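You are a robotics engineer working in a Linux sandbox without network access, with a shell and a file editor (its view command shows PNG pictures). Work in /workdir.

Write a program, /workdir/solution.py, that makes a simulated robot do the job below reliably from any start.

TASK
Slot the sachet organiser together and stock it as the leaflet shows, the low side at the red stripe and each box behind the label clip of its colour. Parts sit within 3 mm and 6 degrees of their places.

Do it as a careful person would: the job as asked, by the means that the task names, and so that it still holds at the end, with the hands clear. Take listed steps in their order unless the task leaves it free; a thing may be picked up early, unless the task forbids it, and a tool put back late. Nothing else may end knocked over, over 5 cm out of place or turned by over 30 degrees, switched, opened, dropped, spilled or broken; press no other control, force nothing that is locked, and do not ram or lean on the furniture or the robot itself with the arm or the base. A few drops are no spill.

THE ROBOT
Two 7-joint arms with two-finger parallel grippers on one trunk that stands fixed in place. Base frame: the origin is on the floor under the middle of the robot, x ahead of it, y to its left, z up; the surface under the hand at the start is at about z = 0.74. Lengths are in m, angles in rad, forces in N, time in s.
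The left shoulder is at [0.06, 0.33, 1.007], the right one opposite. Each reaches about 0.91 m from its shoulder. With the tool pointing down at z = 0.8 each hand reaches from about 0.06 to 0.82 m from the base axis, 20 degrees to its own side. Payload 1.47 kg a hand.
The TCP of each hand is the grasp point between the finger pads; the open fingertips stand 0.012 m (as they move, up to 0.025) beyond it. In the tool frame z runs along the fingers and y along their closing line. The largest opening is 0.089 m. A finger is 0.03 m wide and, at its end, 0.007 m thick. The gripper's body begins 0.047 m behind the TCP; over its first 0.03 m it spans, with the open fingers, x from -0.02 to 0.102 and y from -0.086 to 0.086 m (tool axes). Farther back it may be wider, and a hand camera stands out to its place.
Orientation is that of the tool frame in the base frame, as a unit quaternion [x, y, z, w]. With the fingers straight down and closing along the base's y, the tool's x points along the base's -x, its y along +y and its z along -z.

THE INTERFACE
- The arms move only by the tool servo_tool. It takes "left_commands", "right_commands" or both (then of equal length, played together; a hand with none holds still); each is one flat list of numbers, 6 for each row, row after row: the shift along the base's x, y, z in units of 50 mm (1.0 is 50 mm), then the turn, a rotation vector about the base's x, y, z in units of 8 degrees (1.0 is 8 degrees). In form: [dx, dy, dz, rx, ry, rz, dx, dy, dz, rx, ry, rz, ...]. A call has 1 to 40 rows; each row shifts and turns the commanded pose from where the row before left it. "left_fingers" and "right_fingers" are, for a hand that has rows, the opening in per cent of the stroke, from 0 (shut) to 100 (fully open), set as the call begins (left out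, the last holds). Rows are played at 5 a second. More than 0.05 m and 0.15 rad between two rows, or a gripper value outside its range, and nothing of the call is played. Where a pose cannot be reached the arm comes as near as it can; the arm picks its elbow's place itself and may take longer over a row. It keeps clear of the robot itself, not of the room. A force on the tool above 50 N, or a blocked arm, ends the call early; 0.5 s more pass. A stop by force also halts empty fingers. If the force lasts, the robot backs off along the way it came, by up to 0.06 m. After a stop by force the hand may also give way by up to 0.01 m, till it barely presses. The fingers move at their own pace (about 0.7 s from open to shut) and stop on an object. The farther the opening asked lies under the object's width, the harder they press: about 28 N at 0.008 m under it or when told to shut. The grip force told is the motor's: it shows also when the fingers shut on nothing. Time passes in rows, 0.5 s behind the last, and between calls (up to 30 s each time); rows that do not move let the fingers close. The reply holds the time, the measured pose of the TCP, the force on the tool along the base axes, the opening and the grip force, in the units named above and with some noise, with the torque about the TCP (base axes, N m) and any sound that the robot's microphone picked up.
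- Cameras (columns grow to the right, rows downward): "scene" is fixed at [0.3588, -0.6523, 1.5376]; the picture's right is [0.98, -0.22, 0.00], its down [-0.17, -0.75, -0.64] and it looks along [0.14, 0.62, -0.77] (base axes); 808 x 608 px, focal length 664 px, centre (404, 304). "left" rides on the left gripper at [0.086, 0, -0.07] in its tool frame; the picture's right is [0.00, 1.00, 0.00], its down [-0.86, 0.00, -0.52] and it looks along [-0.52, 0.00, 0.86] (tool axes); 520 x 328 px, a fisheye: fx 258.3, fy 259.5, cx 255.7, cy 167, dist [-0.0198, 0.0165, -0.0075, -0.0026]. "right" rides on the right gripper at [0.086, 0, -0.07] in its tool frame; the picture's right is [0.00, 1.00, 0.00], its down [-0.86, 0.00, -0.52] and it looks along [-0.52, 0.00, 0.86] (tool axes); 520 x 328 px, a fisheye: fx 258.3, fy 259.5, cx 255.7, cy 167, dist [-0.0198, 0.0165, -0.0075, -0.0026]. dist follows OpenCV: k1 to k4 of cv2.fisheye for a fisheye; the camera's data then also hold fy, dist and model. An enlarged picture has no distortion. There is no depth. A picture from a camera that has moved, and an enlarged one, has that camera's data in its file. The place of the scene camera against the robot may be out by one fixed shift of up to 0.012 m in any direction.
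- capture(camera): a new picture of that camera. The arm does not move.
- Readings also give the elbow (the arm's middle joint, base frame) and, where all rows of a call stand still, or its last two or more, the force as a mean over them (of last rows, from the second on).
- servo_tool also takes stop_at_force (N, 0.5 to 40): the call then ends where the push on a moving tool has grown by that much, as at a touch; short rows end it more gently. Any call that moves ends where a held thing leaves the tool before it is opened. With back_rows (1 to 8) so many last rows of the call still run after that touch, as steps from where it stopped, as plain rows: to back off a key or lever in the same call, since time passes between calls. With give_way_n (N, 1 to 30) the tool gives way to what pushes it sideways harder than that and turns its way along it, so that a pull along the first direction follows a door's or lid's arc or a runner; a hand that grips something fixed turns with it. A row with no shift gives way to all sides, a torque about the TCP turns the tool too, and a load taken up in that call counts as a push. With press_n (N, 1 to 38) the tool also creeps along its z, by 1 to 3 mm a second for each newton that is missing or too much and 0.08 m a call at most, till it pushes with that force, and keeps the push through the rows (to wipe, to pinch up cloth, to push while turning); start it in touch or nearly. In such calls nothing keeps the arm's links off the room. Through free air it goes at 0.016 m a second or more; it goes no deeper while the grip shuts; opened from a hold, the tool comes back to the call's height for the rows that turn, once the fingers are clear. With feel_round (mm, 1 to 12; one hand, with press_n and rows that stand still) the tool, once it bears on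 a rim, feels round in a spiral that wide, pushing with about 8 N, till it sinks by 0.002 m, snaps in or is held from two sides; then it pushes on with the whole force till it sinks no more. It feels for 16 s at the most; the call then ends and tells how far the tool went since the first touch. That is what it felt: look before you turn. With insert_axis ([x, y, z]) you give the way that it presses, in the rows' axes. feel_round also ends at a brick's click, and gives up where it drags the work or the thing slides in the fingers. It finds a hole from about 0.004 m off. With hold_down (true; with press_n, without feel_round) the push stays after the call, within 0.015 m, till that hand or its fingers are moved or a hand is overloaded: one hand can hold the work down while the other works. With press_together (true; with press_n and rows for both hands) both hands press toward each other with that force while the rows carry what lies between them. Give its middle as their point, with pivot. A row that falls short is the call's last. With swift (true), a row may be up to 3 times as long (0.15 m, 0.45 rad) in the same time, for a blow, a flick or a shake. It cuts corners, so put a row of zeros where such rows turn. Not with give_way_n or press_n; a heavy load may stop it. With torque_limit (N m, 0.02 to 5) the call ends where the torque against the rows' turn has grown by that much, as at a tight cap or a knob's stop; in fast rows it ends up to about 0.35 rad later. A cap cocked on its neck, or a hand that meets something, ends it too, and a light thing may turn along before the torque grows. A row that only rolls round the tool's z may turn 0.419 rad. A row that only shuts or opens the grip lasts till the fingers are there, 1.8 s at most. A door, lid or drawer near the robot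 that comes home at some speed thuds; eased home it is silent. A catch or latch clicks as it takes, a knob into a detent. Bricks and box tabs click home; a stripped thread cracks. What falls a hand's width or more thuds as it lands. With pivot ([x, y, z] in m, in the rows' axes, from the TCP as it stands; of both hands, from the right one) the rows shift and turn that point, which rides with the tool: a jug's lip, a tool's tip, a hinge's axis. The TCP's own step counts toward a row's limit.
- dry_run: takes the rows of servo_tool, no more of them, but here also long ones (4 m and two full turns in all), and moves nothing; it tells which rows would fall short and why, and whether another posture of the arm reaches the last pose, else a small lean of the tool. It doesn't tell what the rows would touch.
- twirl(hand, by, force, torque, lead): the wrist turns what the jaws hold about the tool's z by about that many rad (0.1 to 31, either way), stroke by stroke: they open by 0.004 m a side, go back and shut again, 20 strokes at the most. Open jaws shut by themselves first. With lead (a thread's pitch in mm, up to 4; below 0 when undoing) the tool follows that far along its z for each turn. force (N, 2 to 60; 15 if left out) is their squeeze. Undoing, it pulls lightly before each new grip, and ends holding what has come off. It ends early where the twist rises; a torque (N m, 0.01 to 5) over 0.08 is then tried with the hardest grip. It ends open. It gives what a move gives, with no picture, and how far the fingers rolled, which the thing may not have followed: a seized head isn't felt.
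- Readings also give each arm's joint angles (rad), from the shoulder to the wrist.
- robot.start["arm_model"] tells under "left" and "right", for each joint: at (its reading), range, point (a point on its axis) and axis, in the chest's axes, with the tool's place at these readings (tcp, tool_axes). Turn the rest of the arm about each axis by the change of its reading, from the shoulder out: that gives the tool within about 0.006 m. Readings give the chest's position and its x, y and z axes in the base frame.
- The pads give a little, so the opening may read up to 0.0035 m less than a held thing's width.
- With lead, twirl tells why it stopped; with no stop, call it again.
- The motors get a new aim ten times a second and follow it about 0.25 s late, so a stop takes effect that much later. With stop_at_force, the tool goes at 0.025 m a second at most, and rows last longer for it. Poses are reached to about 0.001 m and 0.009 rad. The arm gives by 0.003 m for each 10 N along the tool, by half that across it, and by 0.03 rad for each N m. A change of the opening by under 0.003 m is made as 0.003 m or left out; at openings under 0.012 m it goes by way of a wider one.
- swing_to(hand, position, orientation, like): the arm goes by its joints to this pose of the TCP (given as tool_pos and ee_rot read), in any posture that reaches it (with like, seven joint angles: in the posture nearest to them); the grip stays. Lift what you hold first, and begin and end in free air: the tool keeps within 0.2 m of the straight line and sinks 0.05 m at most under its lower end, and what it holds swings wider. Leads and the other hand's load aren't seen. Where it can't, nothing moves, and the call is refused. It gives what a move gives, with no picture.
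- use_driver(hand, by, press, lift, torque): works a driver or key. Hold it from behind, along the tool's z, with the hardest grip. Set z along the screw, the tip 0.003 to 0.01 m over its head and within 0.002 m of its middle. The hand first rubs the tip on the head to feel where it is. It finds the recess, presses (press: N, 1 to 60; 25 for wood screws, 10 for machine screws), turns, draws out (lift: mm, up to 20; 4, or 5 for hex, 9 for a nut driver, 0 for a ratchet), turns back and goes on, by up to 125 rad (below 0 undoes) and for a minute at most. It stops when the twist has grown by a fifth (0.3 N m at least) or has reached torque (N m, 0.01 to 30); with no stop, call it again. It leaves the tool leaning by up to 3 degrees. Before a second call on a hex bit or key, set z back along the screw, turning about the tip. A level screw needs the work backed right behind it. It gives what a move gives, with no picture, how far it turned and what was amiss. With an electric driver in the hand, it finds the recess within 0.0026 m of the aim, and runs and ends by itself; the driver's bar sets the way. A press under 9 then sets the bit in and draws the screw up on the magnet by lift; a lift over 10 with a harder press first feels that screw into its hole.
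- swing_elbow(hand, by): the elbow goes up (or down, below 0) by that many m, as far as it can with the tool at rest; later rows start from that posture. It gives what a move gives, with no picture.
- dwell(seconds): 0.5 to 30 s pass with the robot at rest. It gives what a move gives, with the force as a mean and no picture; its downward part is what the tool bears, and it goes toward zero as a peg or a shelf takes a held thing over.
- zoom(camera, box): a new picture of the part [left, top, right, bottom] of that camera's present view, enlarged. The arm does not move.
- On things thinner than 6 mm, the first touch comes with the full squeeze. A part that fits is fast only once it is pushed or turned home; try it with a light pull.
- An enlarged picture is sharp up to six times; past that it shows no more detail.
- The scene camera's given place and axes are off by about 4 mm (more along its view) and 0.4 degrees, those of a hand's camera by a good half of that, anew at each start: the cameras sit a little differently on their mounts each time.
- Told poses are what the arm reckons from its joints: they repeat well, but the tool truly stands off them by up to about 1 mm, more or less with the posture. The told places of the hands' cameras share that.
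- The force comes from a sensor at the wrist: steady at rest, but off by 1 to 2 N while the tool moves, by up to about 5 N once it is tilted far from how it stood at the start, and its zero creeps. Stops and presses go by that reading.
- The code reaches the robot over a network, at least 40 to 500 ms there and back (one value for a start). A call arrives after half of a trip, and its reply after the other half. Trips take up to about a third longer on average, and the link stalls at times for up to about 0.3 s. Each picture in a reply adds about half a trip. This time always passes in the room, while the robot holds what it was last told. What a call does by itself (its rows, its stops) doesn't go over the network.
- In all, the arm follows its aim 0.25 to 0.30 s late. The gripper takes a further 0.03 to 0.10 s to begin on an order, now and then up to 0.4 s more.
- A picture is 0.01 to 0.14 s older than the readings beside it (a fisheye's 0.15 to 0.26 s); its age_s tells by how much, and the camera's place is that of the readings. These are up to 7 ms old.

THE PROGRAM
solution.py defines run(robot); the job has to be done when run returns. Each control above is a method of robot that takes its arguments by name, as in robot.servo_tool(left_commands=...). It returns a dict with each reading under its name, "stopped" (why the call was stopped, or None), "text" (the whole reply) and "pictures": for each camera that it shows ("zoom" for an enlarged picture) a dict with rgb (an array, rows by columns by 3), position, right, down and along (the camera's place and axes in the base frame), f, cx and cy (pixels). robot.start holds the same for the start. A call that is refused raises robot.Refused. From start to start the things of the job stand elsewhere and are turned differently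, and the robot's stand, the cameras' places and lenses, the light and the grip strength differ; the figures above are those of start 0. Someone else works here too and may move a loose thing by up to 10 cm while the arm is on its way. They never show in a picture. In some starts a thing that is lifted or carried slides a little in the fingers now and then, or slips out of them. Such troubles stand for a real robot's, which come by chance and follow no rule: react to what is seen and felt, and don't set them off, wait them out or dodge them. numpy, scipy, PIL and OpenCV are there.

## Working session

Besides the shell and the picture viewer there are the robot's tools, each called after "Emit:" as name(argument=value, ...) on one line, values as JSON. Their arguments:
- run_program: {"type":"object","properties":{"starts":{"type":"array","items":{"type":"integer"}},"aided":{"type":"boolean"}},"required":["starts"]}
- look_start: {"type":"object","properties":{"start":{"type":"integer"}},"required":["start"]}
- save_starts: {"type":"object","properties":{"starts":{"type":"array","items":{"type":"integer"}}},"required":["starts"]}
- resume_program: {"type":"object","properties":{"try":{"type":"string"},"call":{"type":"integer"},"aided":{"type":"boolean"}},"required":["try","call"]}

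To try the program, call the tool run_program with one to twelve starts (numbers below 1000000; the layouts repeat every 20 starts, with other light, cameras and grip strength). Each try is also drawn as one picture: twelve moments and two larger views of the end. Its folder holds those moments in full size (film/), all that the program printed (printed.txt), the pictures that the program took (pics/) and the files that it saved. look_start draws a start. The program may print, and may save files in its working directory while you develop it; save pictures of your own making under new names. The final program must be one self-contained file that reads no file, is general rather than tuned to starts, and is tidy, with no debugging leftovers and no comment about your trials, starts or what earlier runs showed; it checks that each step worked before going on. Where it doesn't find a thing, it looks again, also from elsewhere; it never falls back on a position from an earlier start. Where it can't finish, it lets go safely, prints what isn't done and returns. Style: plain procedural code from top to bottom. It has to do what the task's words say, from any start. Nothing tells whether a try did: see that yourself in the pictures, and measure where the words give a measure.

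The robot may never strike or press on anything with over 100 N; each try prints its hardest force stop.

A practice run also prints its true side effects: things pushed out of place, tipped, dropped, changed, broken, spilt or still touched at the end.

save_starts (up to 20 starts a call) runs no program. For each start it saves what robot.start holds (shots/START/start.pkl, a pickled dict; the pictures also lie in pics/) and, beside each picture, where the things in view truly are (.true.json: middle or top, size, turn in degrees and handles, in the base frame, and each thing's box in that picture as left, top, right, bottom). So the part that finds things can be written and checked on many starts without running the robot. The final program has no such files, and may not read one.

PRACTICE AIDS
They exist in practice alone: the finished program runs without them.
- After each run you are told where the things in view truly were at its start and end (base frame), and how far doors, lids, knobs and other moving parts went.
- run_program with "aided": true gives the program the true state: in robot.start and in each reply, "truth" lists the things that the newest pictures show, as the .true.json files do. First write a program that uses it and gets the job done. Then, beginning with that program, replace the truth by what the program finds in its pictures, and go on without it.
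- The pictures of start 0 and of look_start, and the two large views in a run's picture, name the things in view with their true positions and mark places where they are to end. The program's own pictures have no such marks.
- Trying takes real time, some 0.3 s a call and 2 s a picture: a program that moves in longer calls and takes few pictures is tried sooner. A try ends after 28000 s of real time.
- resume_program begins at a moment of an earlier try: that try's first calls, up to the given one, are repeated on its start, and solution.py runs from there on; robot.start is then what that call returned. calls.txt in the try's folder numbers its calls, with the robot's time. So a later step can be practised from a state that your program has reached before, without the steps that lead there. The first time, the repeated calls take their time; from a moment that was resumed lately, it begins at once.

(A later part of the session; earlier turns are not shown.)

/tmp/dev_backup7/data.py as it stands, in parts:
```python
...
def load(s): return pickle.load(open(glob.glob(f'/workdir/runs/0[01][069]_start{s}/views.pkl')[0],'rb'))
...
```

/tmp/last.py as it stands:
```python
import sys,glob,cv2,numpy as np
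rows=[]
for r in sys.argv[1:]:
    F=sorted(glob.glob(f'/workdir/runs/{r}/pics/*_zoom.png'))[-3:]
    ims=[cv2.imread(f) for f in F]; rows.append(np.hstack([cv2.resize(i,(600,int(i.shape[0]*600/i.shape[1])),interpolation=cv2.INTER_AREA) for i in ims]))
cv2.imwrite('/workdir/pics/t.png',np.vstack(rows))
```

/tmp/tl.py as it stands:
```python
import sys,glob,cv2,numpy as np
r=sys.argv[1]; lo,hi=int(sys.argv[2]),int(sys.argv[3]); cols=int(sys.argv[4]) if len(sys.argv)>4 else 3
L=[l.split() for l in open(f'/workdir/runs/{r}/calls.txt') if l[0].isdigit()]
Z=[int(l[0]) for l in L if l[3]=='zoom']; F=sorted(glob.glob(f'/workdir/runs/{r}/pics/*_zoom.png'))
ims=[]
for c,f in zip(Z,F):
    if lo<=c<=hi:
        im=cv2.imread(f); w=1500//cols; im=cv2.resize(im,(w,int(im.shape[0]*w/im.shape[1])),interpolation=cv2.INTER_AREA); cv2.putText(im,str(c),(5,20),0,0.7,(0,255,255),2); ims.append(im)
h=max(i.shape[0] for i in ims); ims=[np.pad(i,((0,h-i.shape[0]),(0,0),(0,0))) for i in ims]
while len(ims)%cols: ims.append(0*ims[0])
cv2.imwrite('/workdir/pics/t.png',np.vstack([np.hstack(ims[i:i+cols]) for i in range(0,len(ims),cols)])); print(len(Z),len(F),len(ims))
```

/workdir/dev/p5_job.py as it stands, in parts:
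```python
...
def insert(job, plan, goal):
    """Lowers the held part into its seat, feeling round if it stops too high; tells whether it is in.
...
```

View /workdir/pics/t1.png

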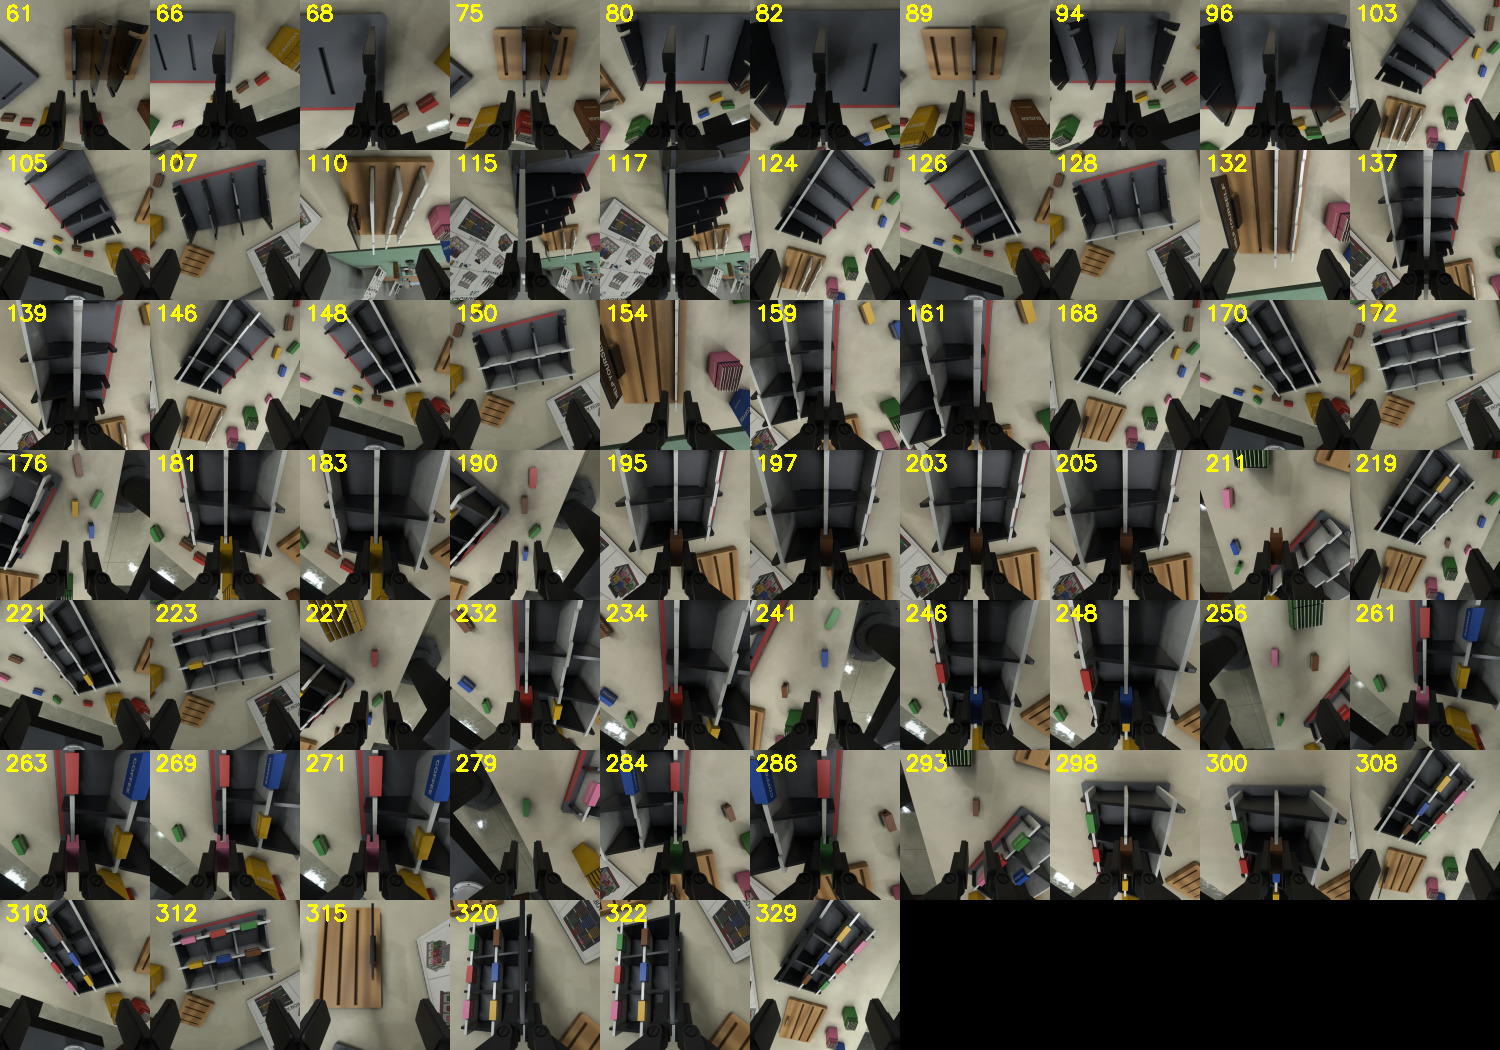

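View /workdir/pics/t.png

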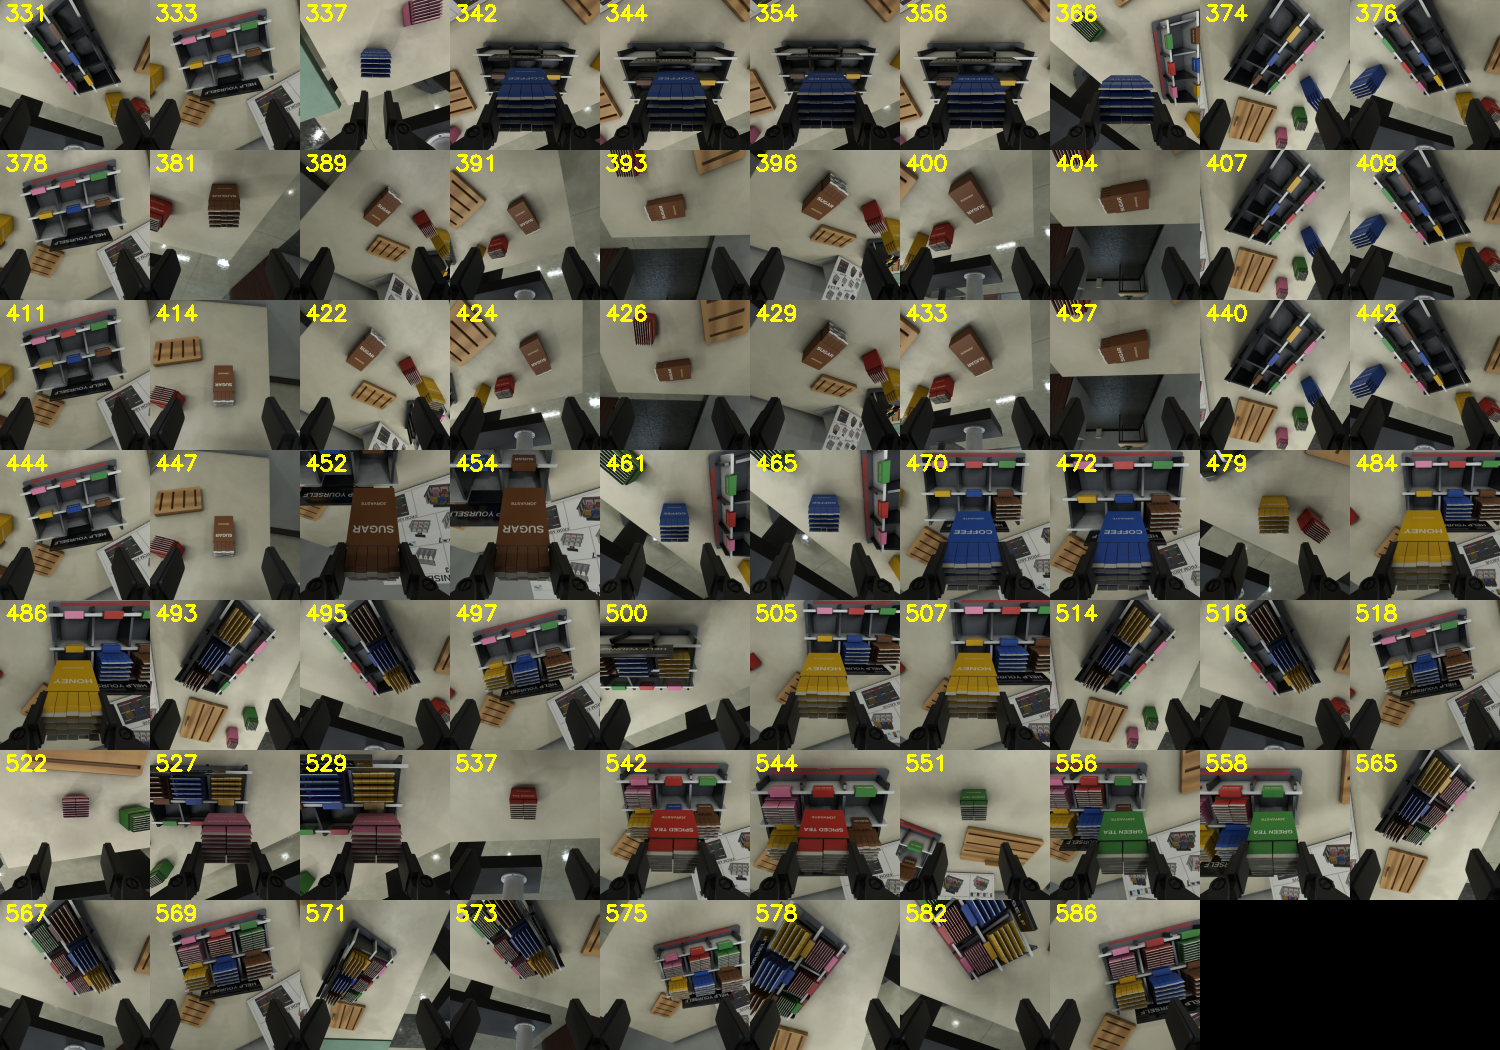

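Emit:
run_program(starts=[350,300])

```text
start 350: the program ran to its end; ended at 1399 s after 542 calls; force stops 0; side effects: none; picture: runs/040_start350/film.png
truly, at the start (base frame, m): organiser base middle [0.656, 0.054, 0.747], turned -105.0 degrees; sloping wall middle [0.663, -0.147, 0.797], turned -108.0 degrees; sloping wall middle [0.65, -0.185, 0.797], turned -108.0 degrees; sloping wall middle [0.637, -0.223, 0.797], turned -108.0 degrees; sloping wall middle [0.625, -0.261, 0.797], turned -108.0 degrees; low rail middle [0.597, 0.392, 0.769], turned -91.0 degrees; medium rail middle [0.637, 0.391, 0.778], turned -91.0 degrees; tall rail middle [0.677, 0.39, 0.787], turned -91.0 degrees; green label clip middle [0.509, 0.094, 0.751], turned -62.0 degrees; green tea box middle [0.462, 0.296, 0.777], turned -101.0 degrees; red label clip middle [0.419, -0.079, 0.751], turned -117.0 degrees; spiced tea box middle [0.498, -0.336, 0.777], turned -106.0 degrees; pink label clip middle [0.411, 0.2, 0.751], turned -84.0 degrees; sweetener box middle [0.497, 0.383, 0.777], turned -94.0 degrees; brown label clip middle [0.49, -0.043, 0.751], turned -121.0 degrees; sugar box middle [0.631, -0.388, 0.796], turned -90.0 degrees
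truly, at the end (base frame, m): organiser base middle [0.656, 0.054, 0.747], turned -105.0 degrees; sloping wall middle [0.684, 0.156, 0.795], turned -105.0 degrees; sloping wall middle [0.666, 0.088, 0.795], turned -105.0 degrees; sloping wall middle [0.647, 0.019, 0.795], turned -105.0 degrees; sloping wall middle [0.628, -0.049, 0.795], turned -105.0 degrees; low rail middle [0.601, 0.068, 0.779], turned -105.0 degrees; medium rail middle [0.657, 0.053, 0.788], turned -105.0 degrees; tall rail middle [0.711, 0.038, 0.797], turned -105.0 degrees; green label clip middle [0.62, 0.137, 0.797], turned 75.0 degrees; green tea box middle [0.648, 0.129, 0.791], turned -104.0 degrees; red label clip middle [0.601, 0.069, 0.797], turned 75.0 degrees; spiced tea box middle [0.627, 0.062, 0.791], turned 74.0 degrees; pink label clip middle [0.582, 0.0, 0.797], turned -105.0 degrees; sweetener box middle [0.609, -0.009, 0.791], turned 75.0 degrees; brown label clip middle [0.675, 0.121, 0.815], turned 75.0 degrees; sugar box middle [0.703, 0.114, 0.81], turned -105.0 degrees
The organiser is slotted together and stocked.

start 300: the program ran to its end; ended at 1109 s after 438 calls; force stops 0; side effects: none; picture: runs/040_start300/film.png
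truly, at the start (base frame, m): organiser base middle [0.66, 0.043, 0.747], turned 154.0 degrees; sloping wall middle [0.679, -0.14, 0.797], turned -111.0 degrees; sloping wall middle [0.665, -0.178, 0.797], turned -111.0 degrees; sloping wall middle [0.65, -0.215, 0.797], turned -111.0 degrees; sloping wall middle [0.636, -0.253, 0.797], turned -111.0 degrees; low rail middle [0.627, 0.323, 0.769], turned -80.0 degrees; medium rail middle [0.667, 0.33, 0.778], turned -80.0 degrees; tall rail middle [0.706, 0.338, 0.787], turned -80.0 degrees; green label clip middle [0.466, 0.095, 0.751], turned -103.0 degrees; green tea box middle [0.43, 0.283, 0.777], turned -77.0 degrees; red label clip middle [0.533, -0.153, 0.751], turned -109.0 degrees; spiced tea box middle [0.517, -0.317, 0.777], turned -8.0 degrees; pink label clip middle [0.438, 0.176, 0.751], turned -101.0 degrees; sweetener box middle [0.498, 0.433, 0.777], turned -109.0 degrees; brown label clip middle [0.446, -0.067, 0.751], turned -56.0 degrees; sugar box middle [0.556, -0.421, 0.796], turned 163.0 degrees
truly, at the end (base frame, m): organiser base middle [0.66, 0.043, 0.747], turned 154.0 degrees; sloping wall middle [0.628, 0.059, 0.795], turned 154.0 degrees; sloping wall middle [0.564, 0.089, 0.795], turned 154.0 degrees; sloping wall middle [0.692, 0.028, 0.795], turned 154.0 degrees; sloping wall middle [0.756, -0.003, 0.795], turned 154.0 degrees; low rail middle [0.686, 0.094, 0.779], turned 154.0 degrees; medium rail middle [0.661, 0.043, 0.788], turned 154.0 degrees; tall rail middle [0.635, -0.008, 0.797], turned -26.0 degrees; green label clip middle [0.75, 0.063, 0.797], turned 154.0 degrees; green tea box middle [0.738, 0.039, 0.791], turned -26.0 degrees; red label clip middle [0.686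, 0.094, 0.797], turned -26.0 degrees; spiced tea box middle [0.673, 0.069, 0.791], turned 154.0 degrees; pink label clip middle [0.621, 0.125, 0.797], turned -26.0 degrees; sweetener box middle [0.61, 0.101, 0.791], turned -25.0 degrees; brown label clip middle [0.725, 0.012, 0.815], turned -26.0 degrees; sugar box middle [0.711, -0.016, 0.81], turned -26.0 degrees
The organiser is slotted together and stocked.
```

```bash
cd /workdir; export OMP_NUM_THREADS=1; python3 /tmp/chk.py <<'EOF'
organiser base middle [0.656, 0.054, 0.747], turned -105.0 degrees; sloping wall middle [0.684, 0.156, 0.795], turned -105.0 degrees; sloping wall middle [0.666, 0.088, 0.795], turned -105.0 degrees; sloping wall middle [0.647, 0.019, 0.795], turned -105.0 degrees; sloping wall middle [0.628, -0.049, 0.795], turned -105.0 degrees; low rail middle [0.601, 0.068, 0.779], turned -105.0 degrees; medium rail middle [0.657, 0.053, 0.788], turned -105.0 degrees; tall rail middle [0.711, 0.038, 0.797], turned -105.0 degrees; green label clip middle [0.62, 0.137, 0.797], turned 75.0 degrees; green tea box middle [0.648, 0.129, 0.791], turned -104.0 degrees; red label clip middle [0.601, 0.069, 0.797], turned 75.0 degrees; spiced tea box middle [0.627, 0.062, 0.791], turned 74.0 degrees; pink label clip middle [0.582, 0.0, 0.797], turned -105.0 degrees; sweetener box middle [0.609, -0.009, 0.791], turned 75.0 degrees; brown label clip middle [0.675, 0.121, 0.815], turned 75.0 degrees; sugar box middle [0.703, 0.114, 0.81], turned -105.0 degrees
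organiser base middle [0.66, 0.043, 0.747], turned 154.0 degrees; sloping wall middle [0.628, 0.059, 0.795], turned 154.0 degrees; sloping wall middle [0.564, 0.089, 0.795], turned 154.0 degrees; sloping wall middle [0.692, 0.028, 0.795], turned 154.0 degrees; sloping wall middle [0.756, -0.003, 0.795], turned 154.0 degrees; low rail middle [0.686, 0.094, 0.779], turned 154.0 degrees; medium rail middle [0.661, 0.043, 0.788], turned 154.0 degrees; tall rail middle [0.635, -0.008, 0.797], turned -26.0 degrees; green label clip middle [0.75, 0.063, 0.797], turned 154.0 degrees; green tea box middle [0.738, 0.039, 0.791], turned -26.0 degrees; red label clip middle [0.686, 0.094, 0.797], turned -26.0 degrees; spiced tea box middle [0.673, 0.069, 0.791], turned 154.0 degrees; pink label clip middle [0.621, 0.125, 0.797], turned -26.0 degrees; sweetener box middle [0.61, 0.101, 0.791], turned -25.0 degrees; brown label clip middle [0.725, 0.012, 0.815], turned -26.0 degrees; sugar box middle [0.711, -0.016, 0.81], turned -26.0 degrees
EOF
python3 /tmp/tl.py 040_start350 45 600 12; cp pics/t.png pics/t1.png; python3 /tmp/tl.py 040_start300 45 600 12; cp pics/t.png pics/t2.png; python3 /tmp/last.py 040_start350 040_start300
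```

```text
slot 1 0.7(0.7,0.1)/0 slot 2 0.7(0.1,0.7)/0 slot 3 0.8(0.6,0.6)/0 slot 4 0.3(0.2,0.2)/0 low rail 1.0(1.0,0.3)/0 medium rail 1.4(0.7,1.2)/0 tall rail 1.0(0.9,0.3)/0 green clip 0.6(0.4,0.4)/0 green box 1.3(0.8,1.0)/1 red clip 0.0(0.0,-0.0)/0 red box 1.6(-0.1,-1.6)/-1 pink clip 0.6(0.6,-0.1)/0 pink box 2.2(2.2,-0.2)/0 brown clip 1.5(1.4,0.6)/0 brown box 1.2(0.7,1.0)/0
slot 3 0.5(0.3,-0.4)/0 slot 4 0.6(-0.0,0.6)/0 slot 2 0.5(0.2,-0.5)/0 slot 1 0.6(0.0,-0.6)/0 low rail 1.1(-1.1,-0.2)/0 medium rail 1.0(-0.9,-0.4)/0 tall rail 0.3(0.2,-0.2)/0 green clip 1.3(-1.2,-0.3)/0 green box 2.2(-0.9,-2.0)/0 red clip 1.1(-1.1,-0.2)/0 red box 0.7(-0.3,-0.6)/0 pink clip 0.3(-0.1,0.3)/0 pink box 2.0(-0.7,-1.8)/1 brown clip 1.1(-1.0,-0.5)/0 brown box 2.4(-0.6,2.3)/0
137 137 132
112 112 108
```

View /workdir/pics/t.png

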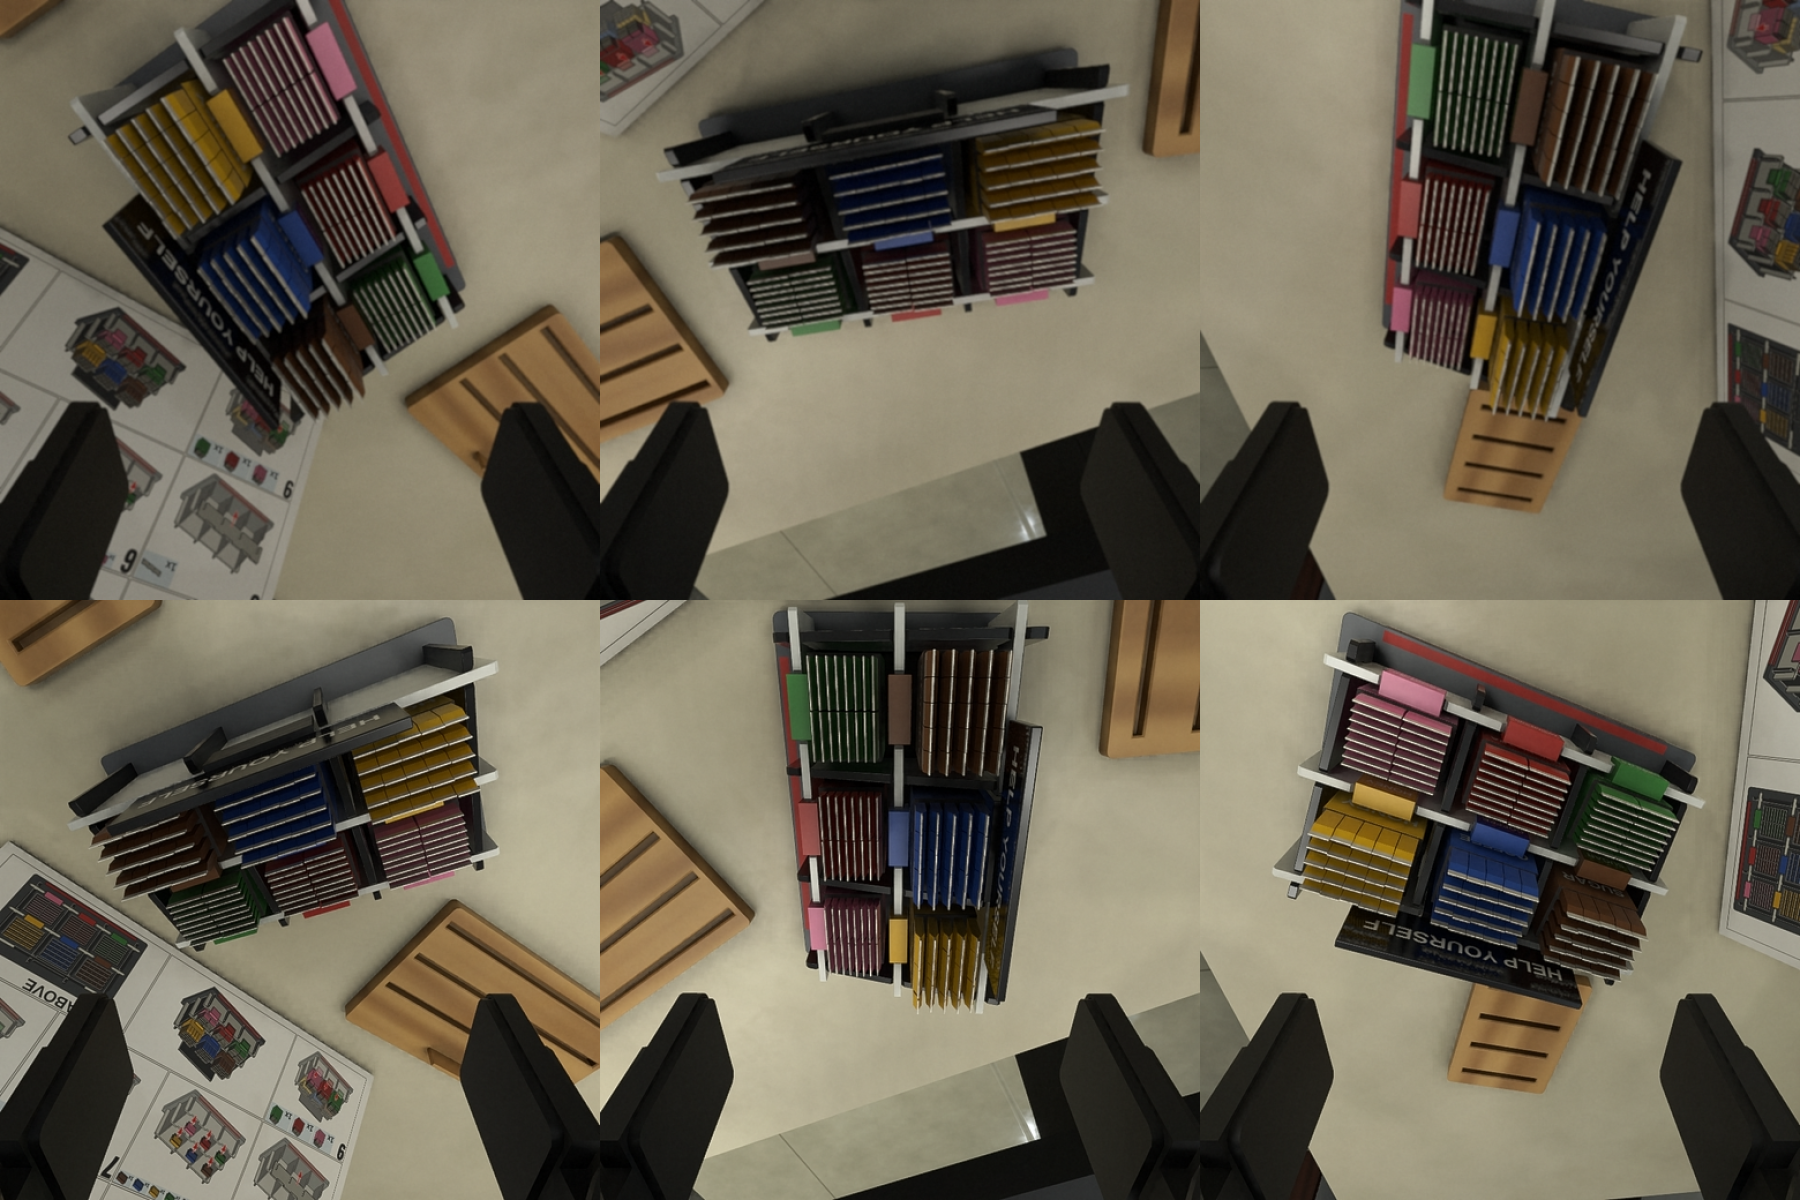

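View /workdir/pics/t1.png

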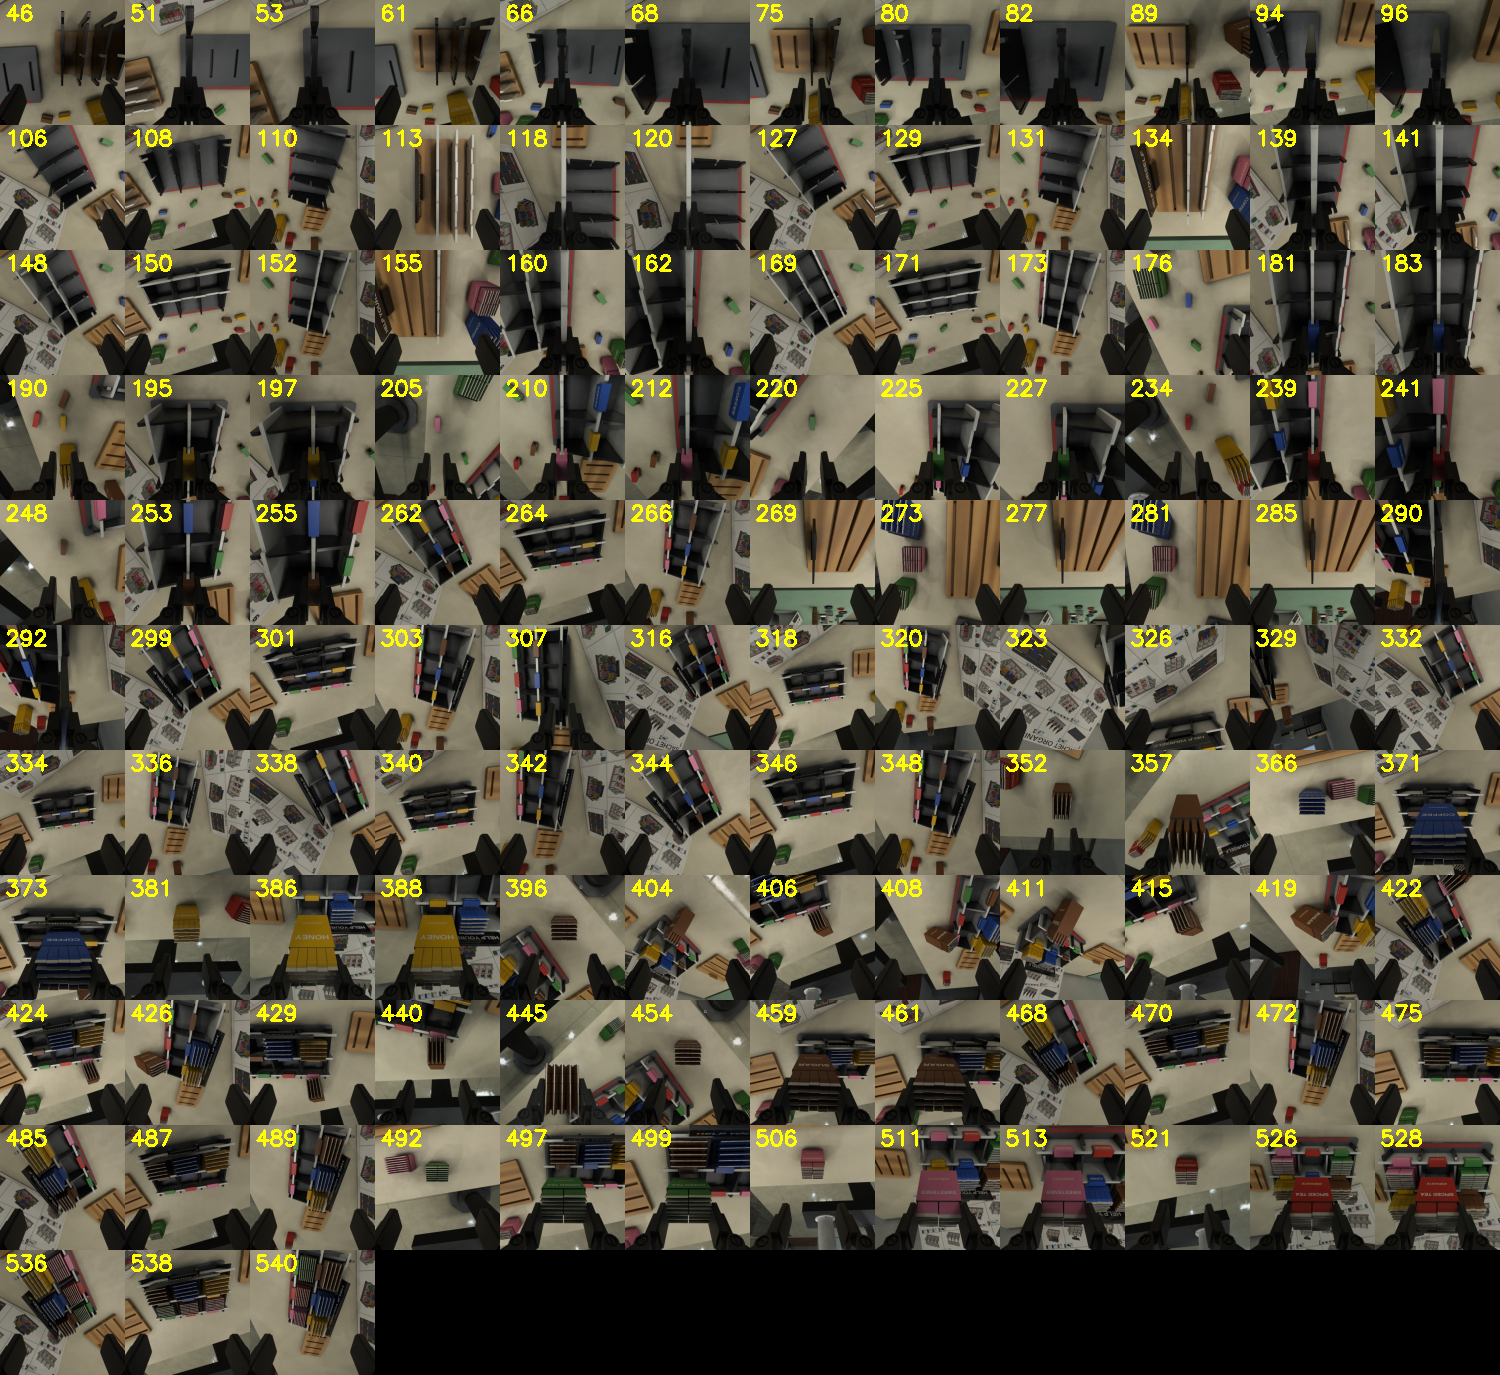

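View /workdir/pics/t2.png

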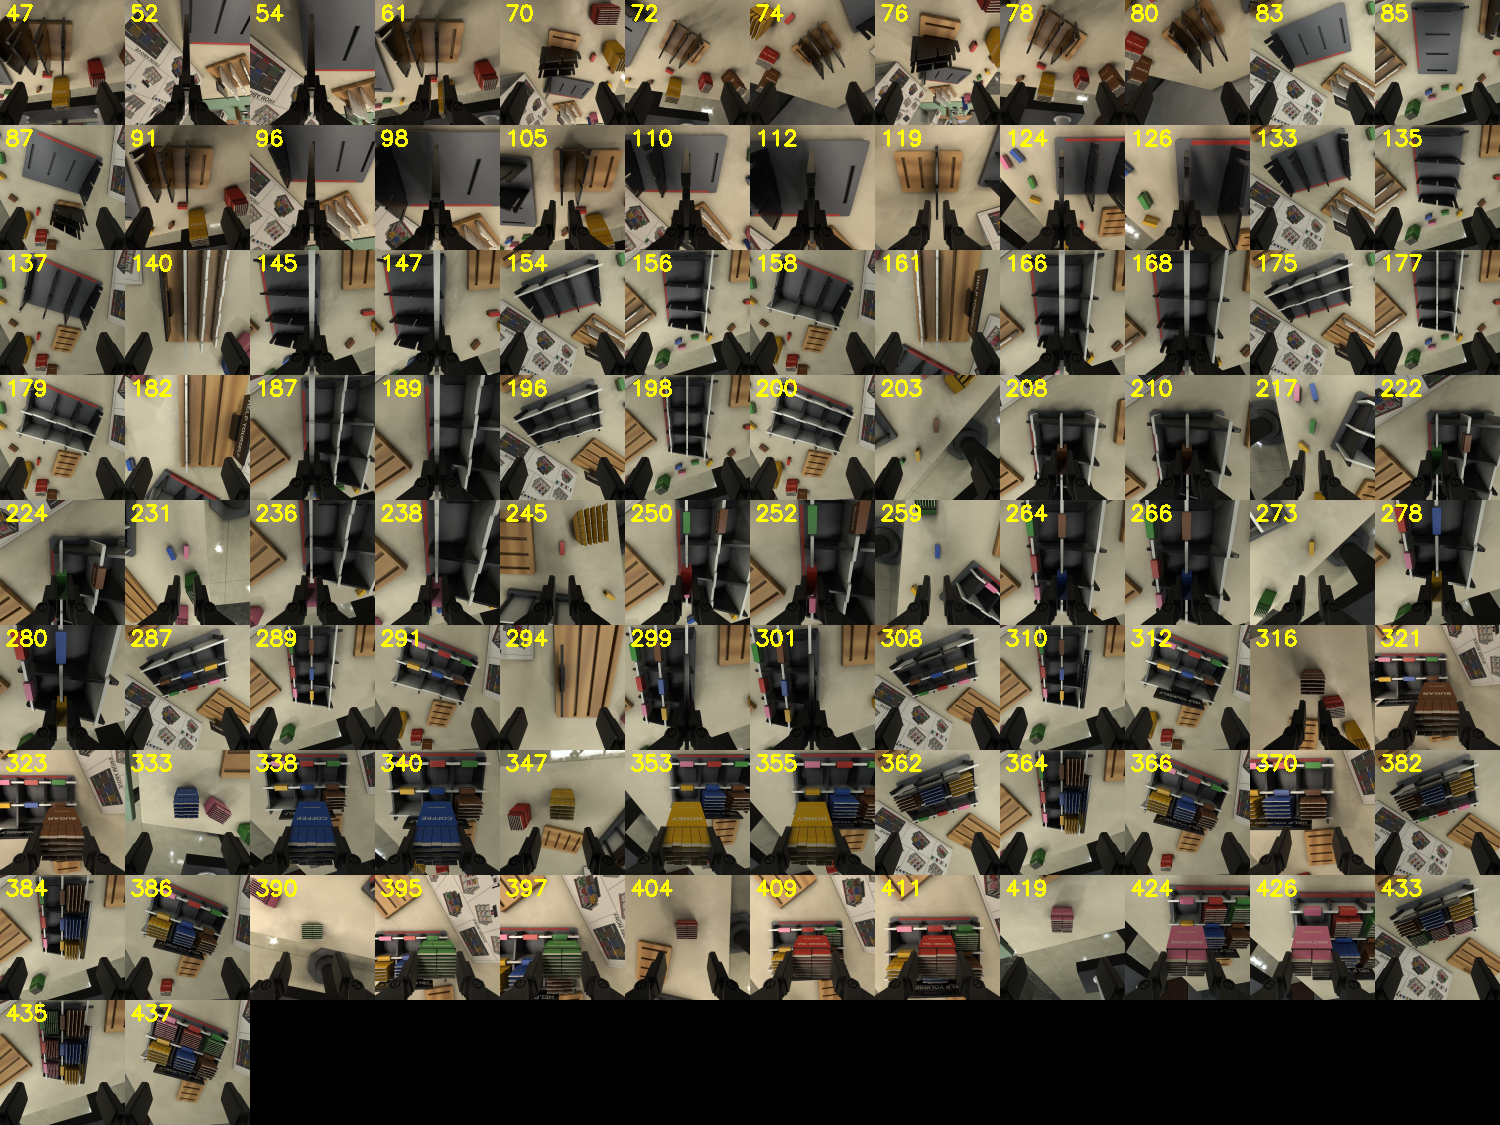

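```bash
cd /workdir; export OMP_NUM_THREADS=1; python3 /tmp/tl.py 040_start350 262 342 5; sed -n '266,350p' runs/040_start350/calls.txt | awk '{printf "%s:%s:%s ",$1,$2,$4}'; python3 - <<'EOF'
import sys; sys.path.insert(0,'/workdir/dev')
import glob,json,numpy as np
L=[l.split() for l in open('/workdir/runs/040_start350/calls.txt') if l[0].isdigit()]
Z=[int(l[0]) for l in L if l[3]=='zoom']; F=sorted(glob.glob('/workdir/runs/040_start350/pics/*_zoom.json'))
print()
for c,f in zip(Z,F):
    if 262<=c<=342: d=json.load(open(f)); print(c,d['position'],d['along'])
EOF
ls shots
```

```text
137 137 30
266:652.8:zoom 267:658.7:swing_to 268:660.0:servo_tool 269:660.3:zoom 270:671.5:servo_tool 271:676.2:swing_to 272:677.5:servo_tool 273:677.7:zoom 274:686.3:servo_tool 275:690.8:swing_to 276:692.2:servo_tool 277:692.4:zoom 278:703.3:servo_tool 279:708.0:swing_to 280:709.9:servo_tool 281:710.1:zoom 282:718.8:servo_tool 283:723.3:swing_to 284:724.5:servo_tool 285:724.8:zoom 286:734.7:servo_tool 287:739.1:servo_tool 288:740.3:servo_tool 289:747.1:servo_tool 290:747.3:zoom 291:750.8:servo_tool 292:751.0:zoom 293:754.1:servo_tool 294:756.5:servo_tool 295:758.0:servo_tool 296:759.8:servo_tool 297:764.4:swing_to 298:766.0:servo_tool 299:766.2:zoom 300:769.4:swing_to 301:769.7:zoom 302:772.9:swing_to 303:773.1:zoom 304:777.3:swing_to 305:780.6:swing_to 306:782.4:servo_tool 307:782.6:zoom 308:786.6:servo_tool 309:791.0:servo_tool 310:792.4:servo_tool 311:793.5:servo_tool 312:794.7:servo_tool 313:796.1:servo_tool 314:799.1:swing_to 315:802.8:swing_to 316:803.1:zoom 317:806.2:swing_to 318:806.4:zoom 319:810.2:swing_to 320:810.5:zoom 321:820.6:swing_to 322:822.3:servo_tool 323:822.6:zoom 324:824.6:servo_tool 325:827.9:swing_to 326:828.2:zoom 327:830.9:swing_to 328:832.6:servo_tool 329:832.8:zoom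 330:839.0:servo_tool 331:844.0:swing_to 332:844.2:zoom 333:847.6:swing_to 334:847.9:zoom 335:851.3:swing_to 336:851.5:zoom 337:860.4:swing_to 338:860.6:zoom 339:864.0:swing_to 340:864.2:zoom 341:867.5:swing_to 342:867.7:zoom 343:877.9:swing_to 344:878.2:zoom 345:881.4:swing_to 346:881.6:zoom 347:884.8:swing_to 348:885.0:zoom 349:890.5:swing_to 350:893.3:swing_to 
262 [0.5842, -0.0176, 1.0799] [0.3665, 0.3634, -0.8565]
264 [0.7294, 0.0195, 1.0861] [-0.414, 0.1902, -0.8901]
266 [0.6642, 0.1536, 1.08] [-0.0446, -0.5141, -0.8566]
269 [0.7108, 0.2455, 0.9485] [0.0156, 0.776, -0.6305]
273 [0.5524, 0.4094, 1.0067] [-0.0044, -0.1957, -0.9807]
277 [0.7079, 0.2461, 0.9477] [0.0194, 0.7789, -0.6268]
281 [0.553, 0.408, 1.0067] [-0.0082, -0.1934, -0.981]
285 [0.708, 0.2454, 0.9482] [0.0167, 0.7769, -0.6294]
290 [0.7349, 0.1501, 0.9674] [-0.143, -0.7814, -0.6073]
292 [0.7363, 0.1475, 0.9651] [-0.1668, -0.7696, -0.6164]
299 [0.583, -0.0181, 1.0798] [0.3657, 0.3686, -0.8547]
301 [0.7369, 0.0146, 1.083] [-0.4417, 0.2075, -0.8728]
303 [0.6635, 0.1536, 1.0805] [-0.0451, -0.5141, -0.8565]
307 [0.716, 0.0548, 1.0529] [-0.046, -0.19, -0.9807]
316 [0.5536, -0.0798, 1.1227] [0.5216, 0.4314, -0.736]
318 [0.7375, 0.0266, 1.1782] [-0.2405, 0.1067, -0.9648]
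320 [0.6932, 0.2338, 1.1224] [0.0246, -0.6804, -0.7325]
323 [0.6297, -0.1392, 0.9808] [0.7328, 0.4968, -0.4649]
326 [0.8124, -0.0346, 1.0951] [-0.0033, 0.0014, -1.0]
329 [0.7812, 0.1736, 0.981] [0.0702, -0.8813, -0.4674]
332 [0.5935, 0.0338, 1.1603] [0.4333, 0.1477, -0.8891]
334 [0.7368, 0.0259, 1.1782] [-0.2397, 0.1069, -0.9649]
336 [0.6359, 0.1281, 1.1599] [0.1791, -0.4256, -0.887]
338 [0.6271, 0.0227, 1.1061] [0.426, 0.1831, -0.886]
340 [0.7549, 0.0173, 1.1149] [-0.3282, 0.1468, -0.9331]
342 [0.6648, 0.1087, 1.1049] [0.1494, -0.4437, -0.8836]
0
1
10
11
12
13
14
15
16
17
18
19
2
214
216
3
4
5
6
7
8
9
```

View /workdir/pics/t.png

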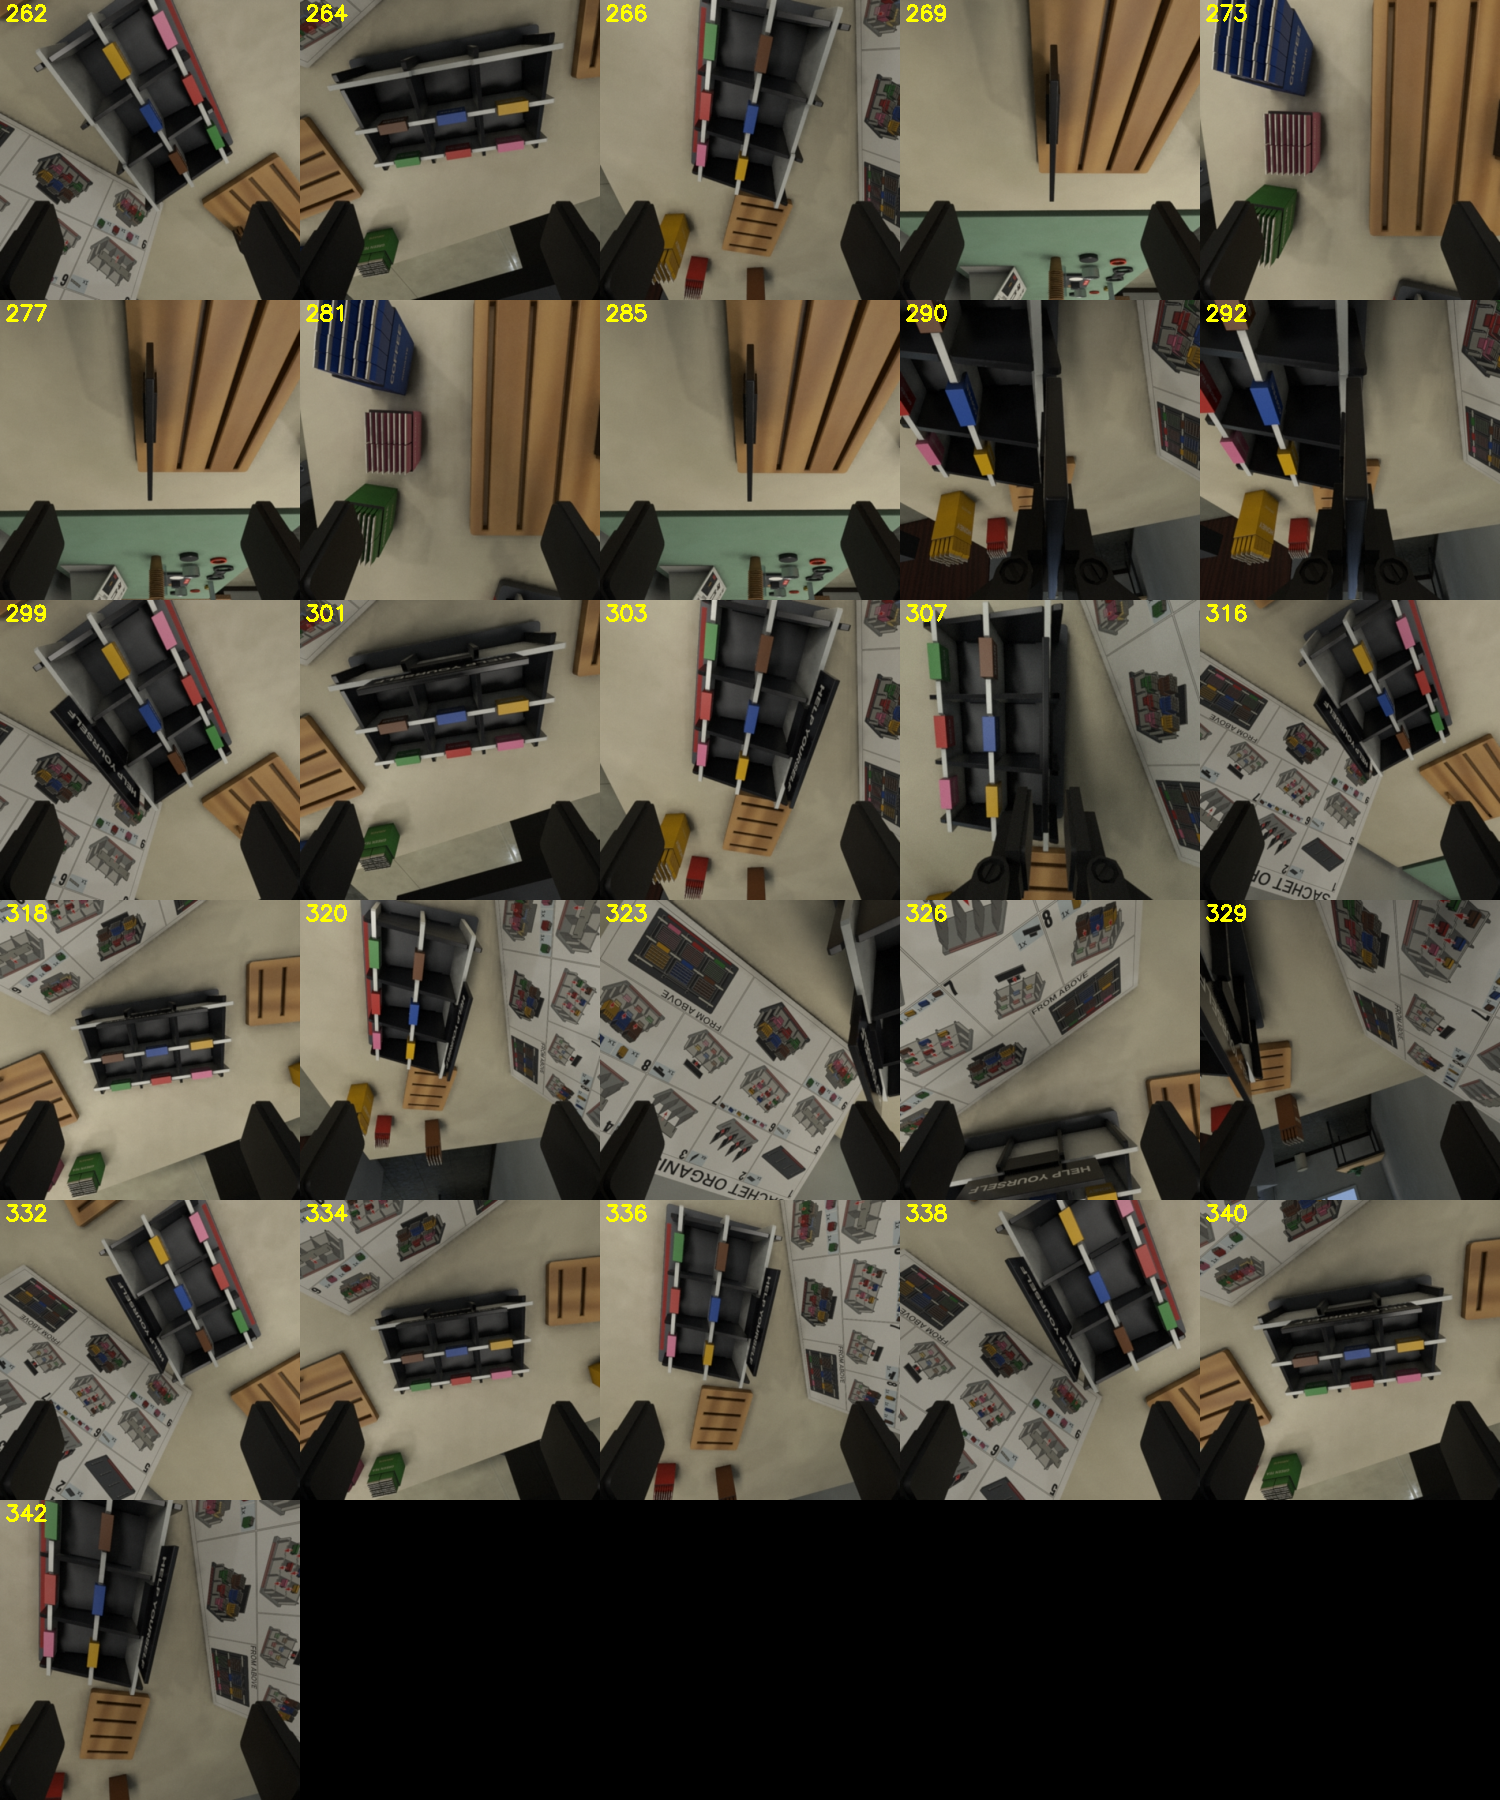

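Emit:
save_starts(starts=[350])

```text
shots/350: start.pkl, pics/000_scene.true.json, pics/000_right.true.json, pics/000_left.true.json
```

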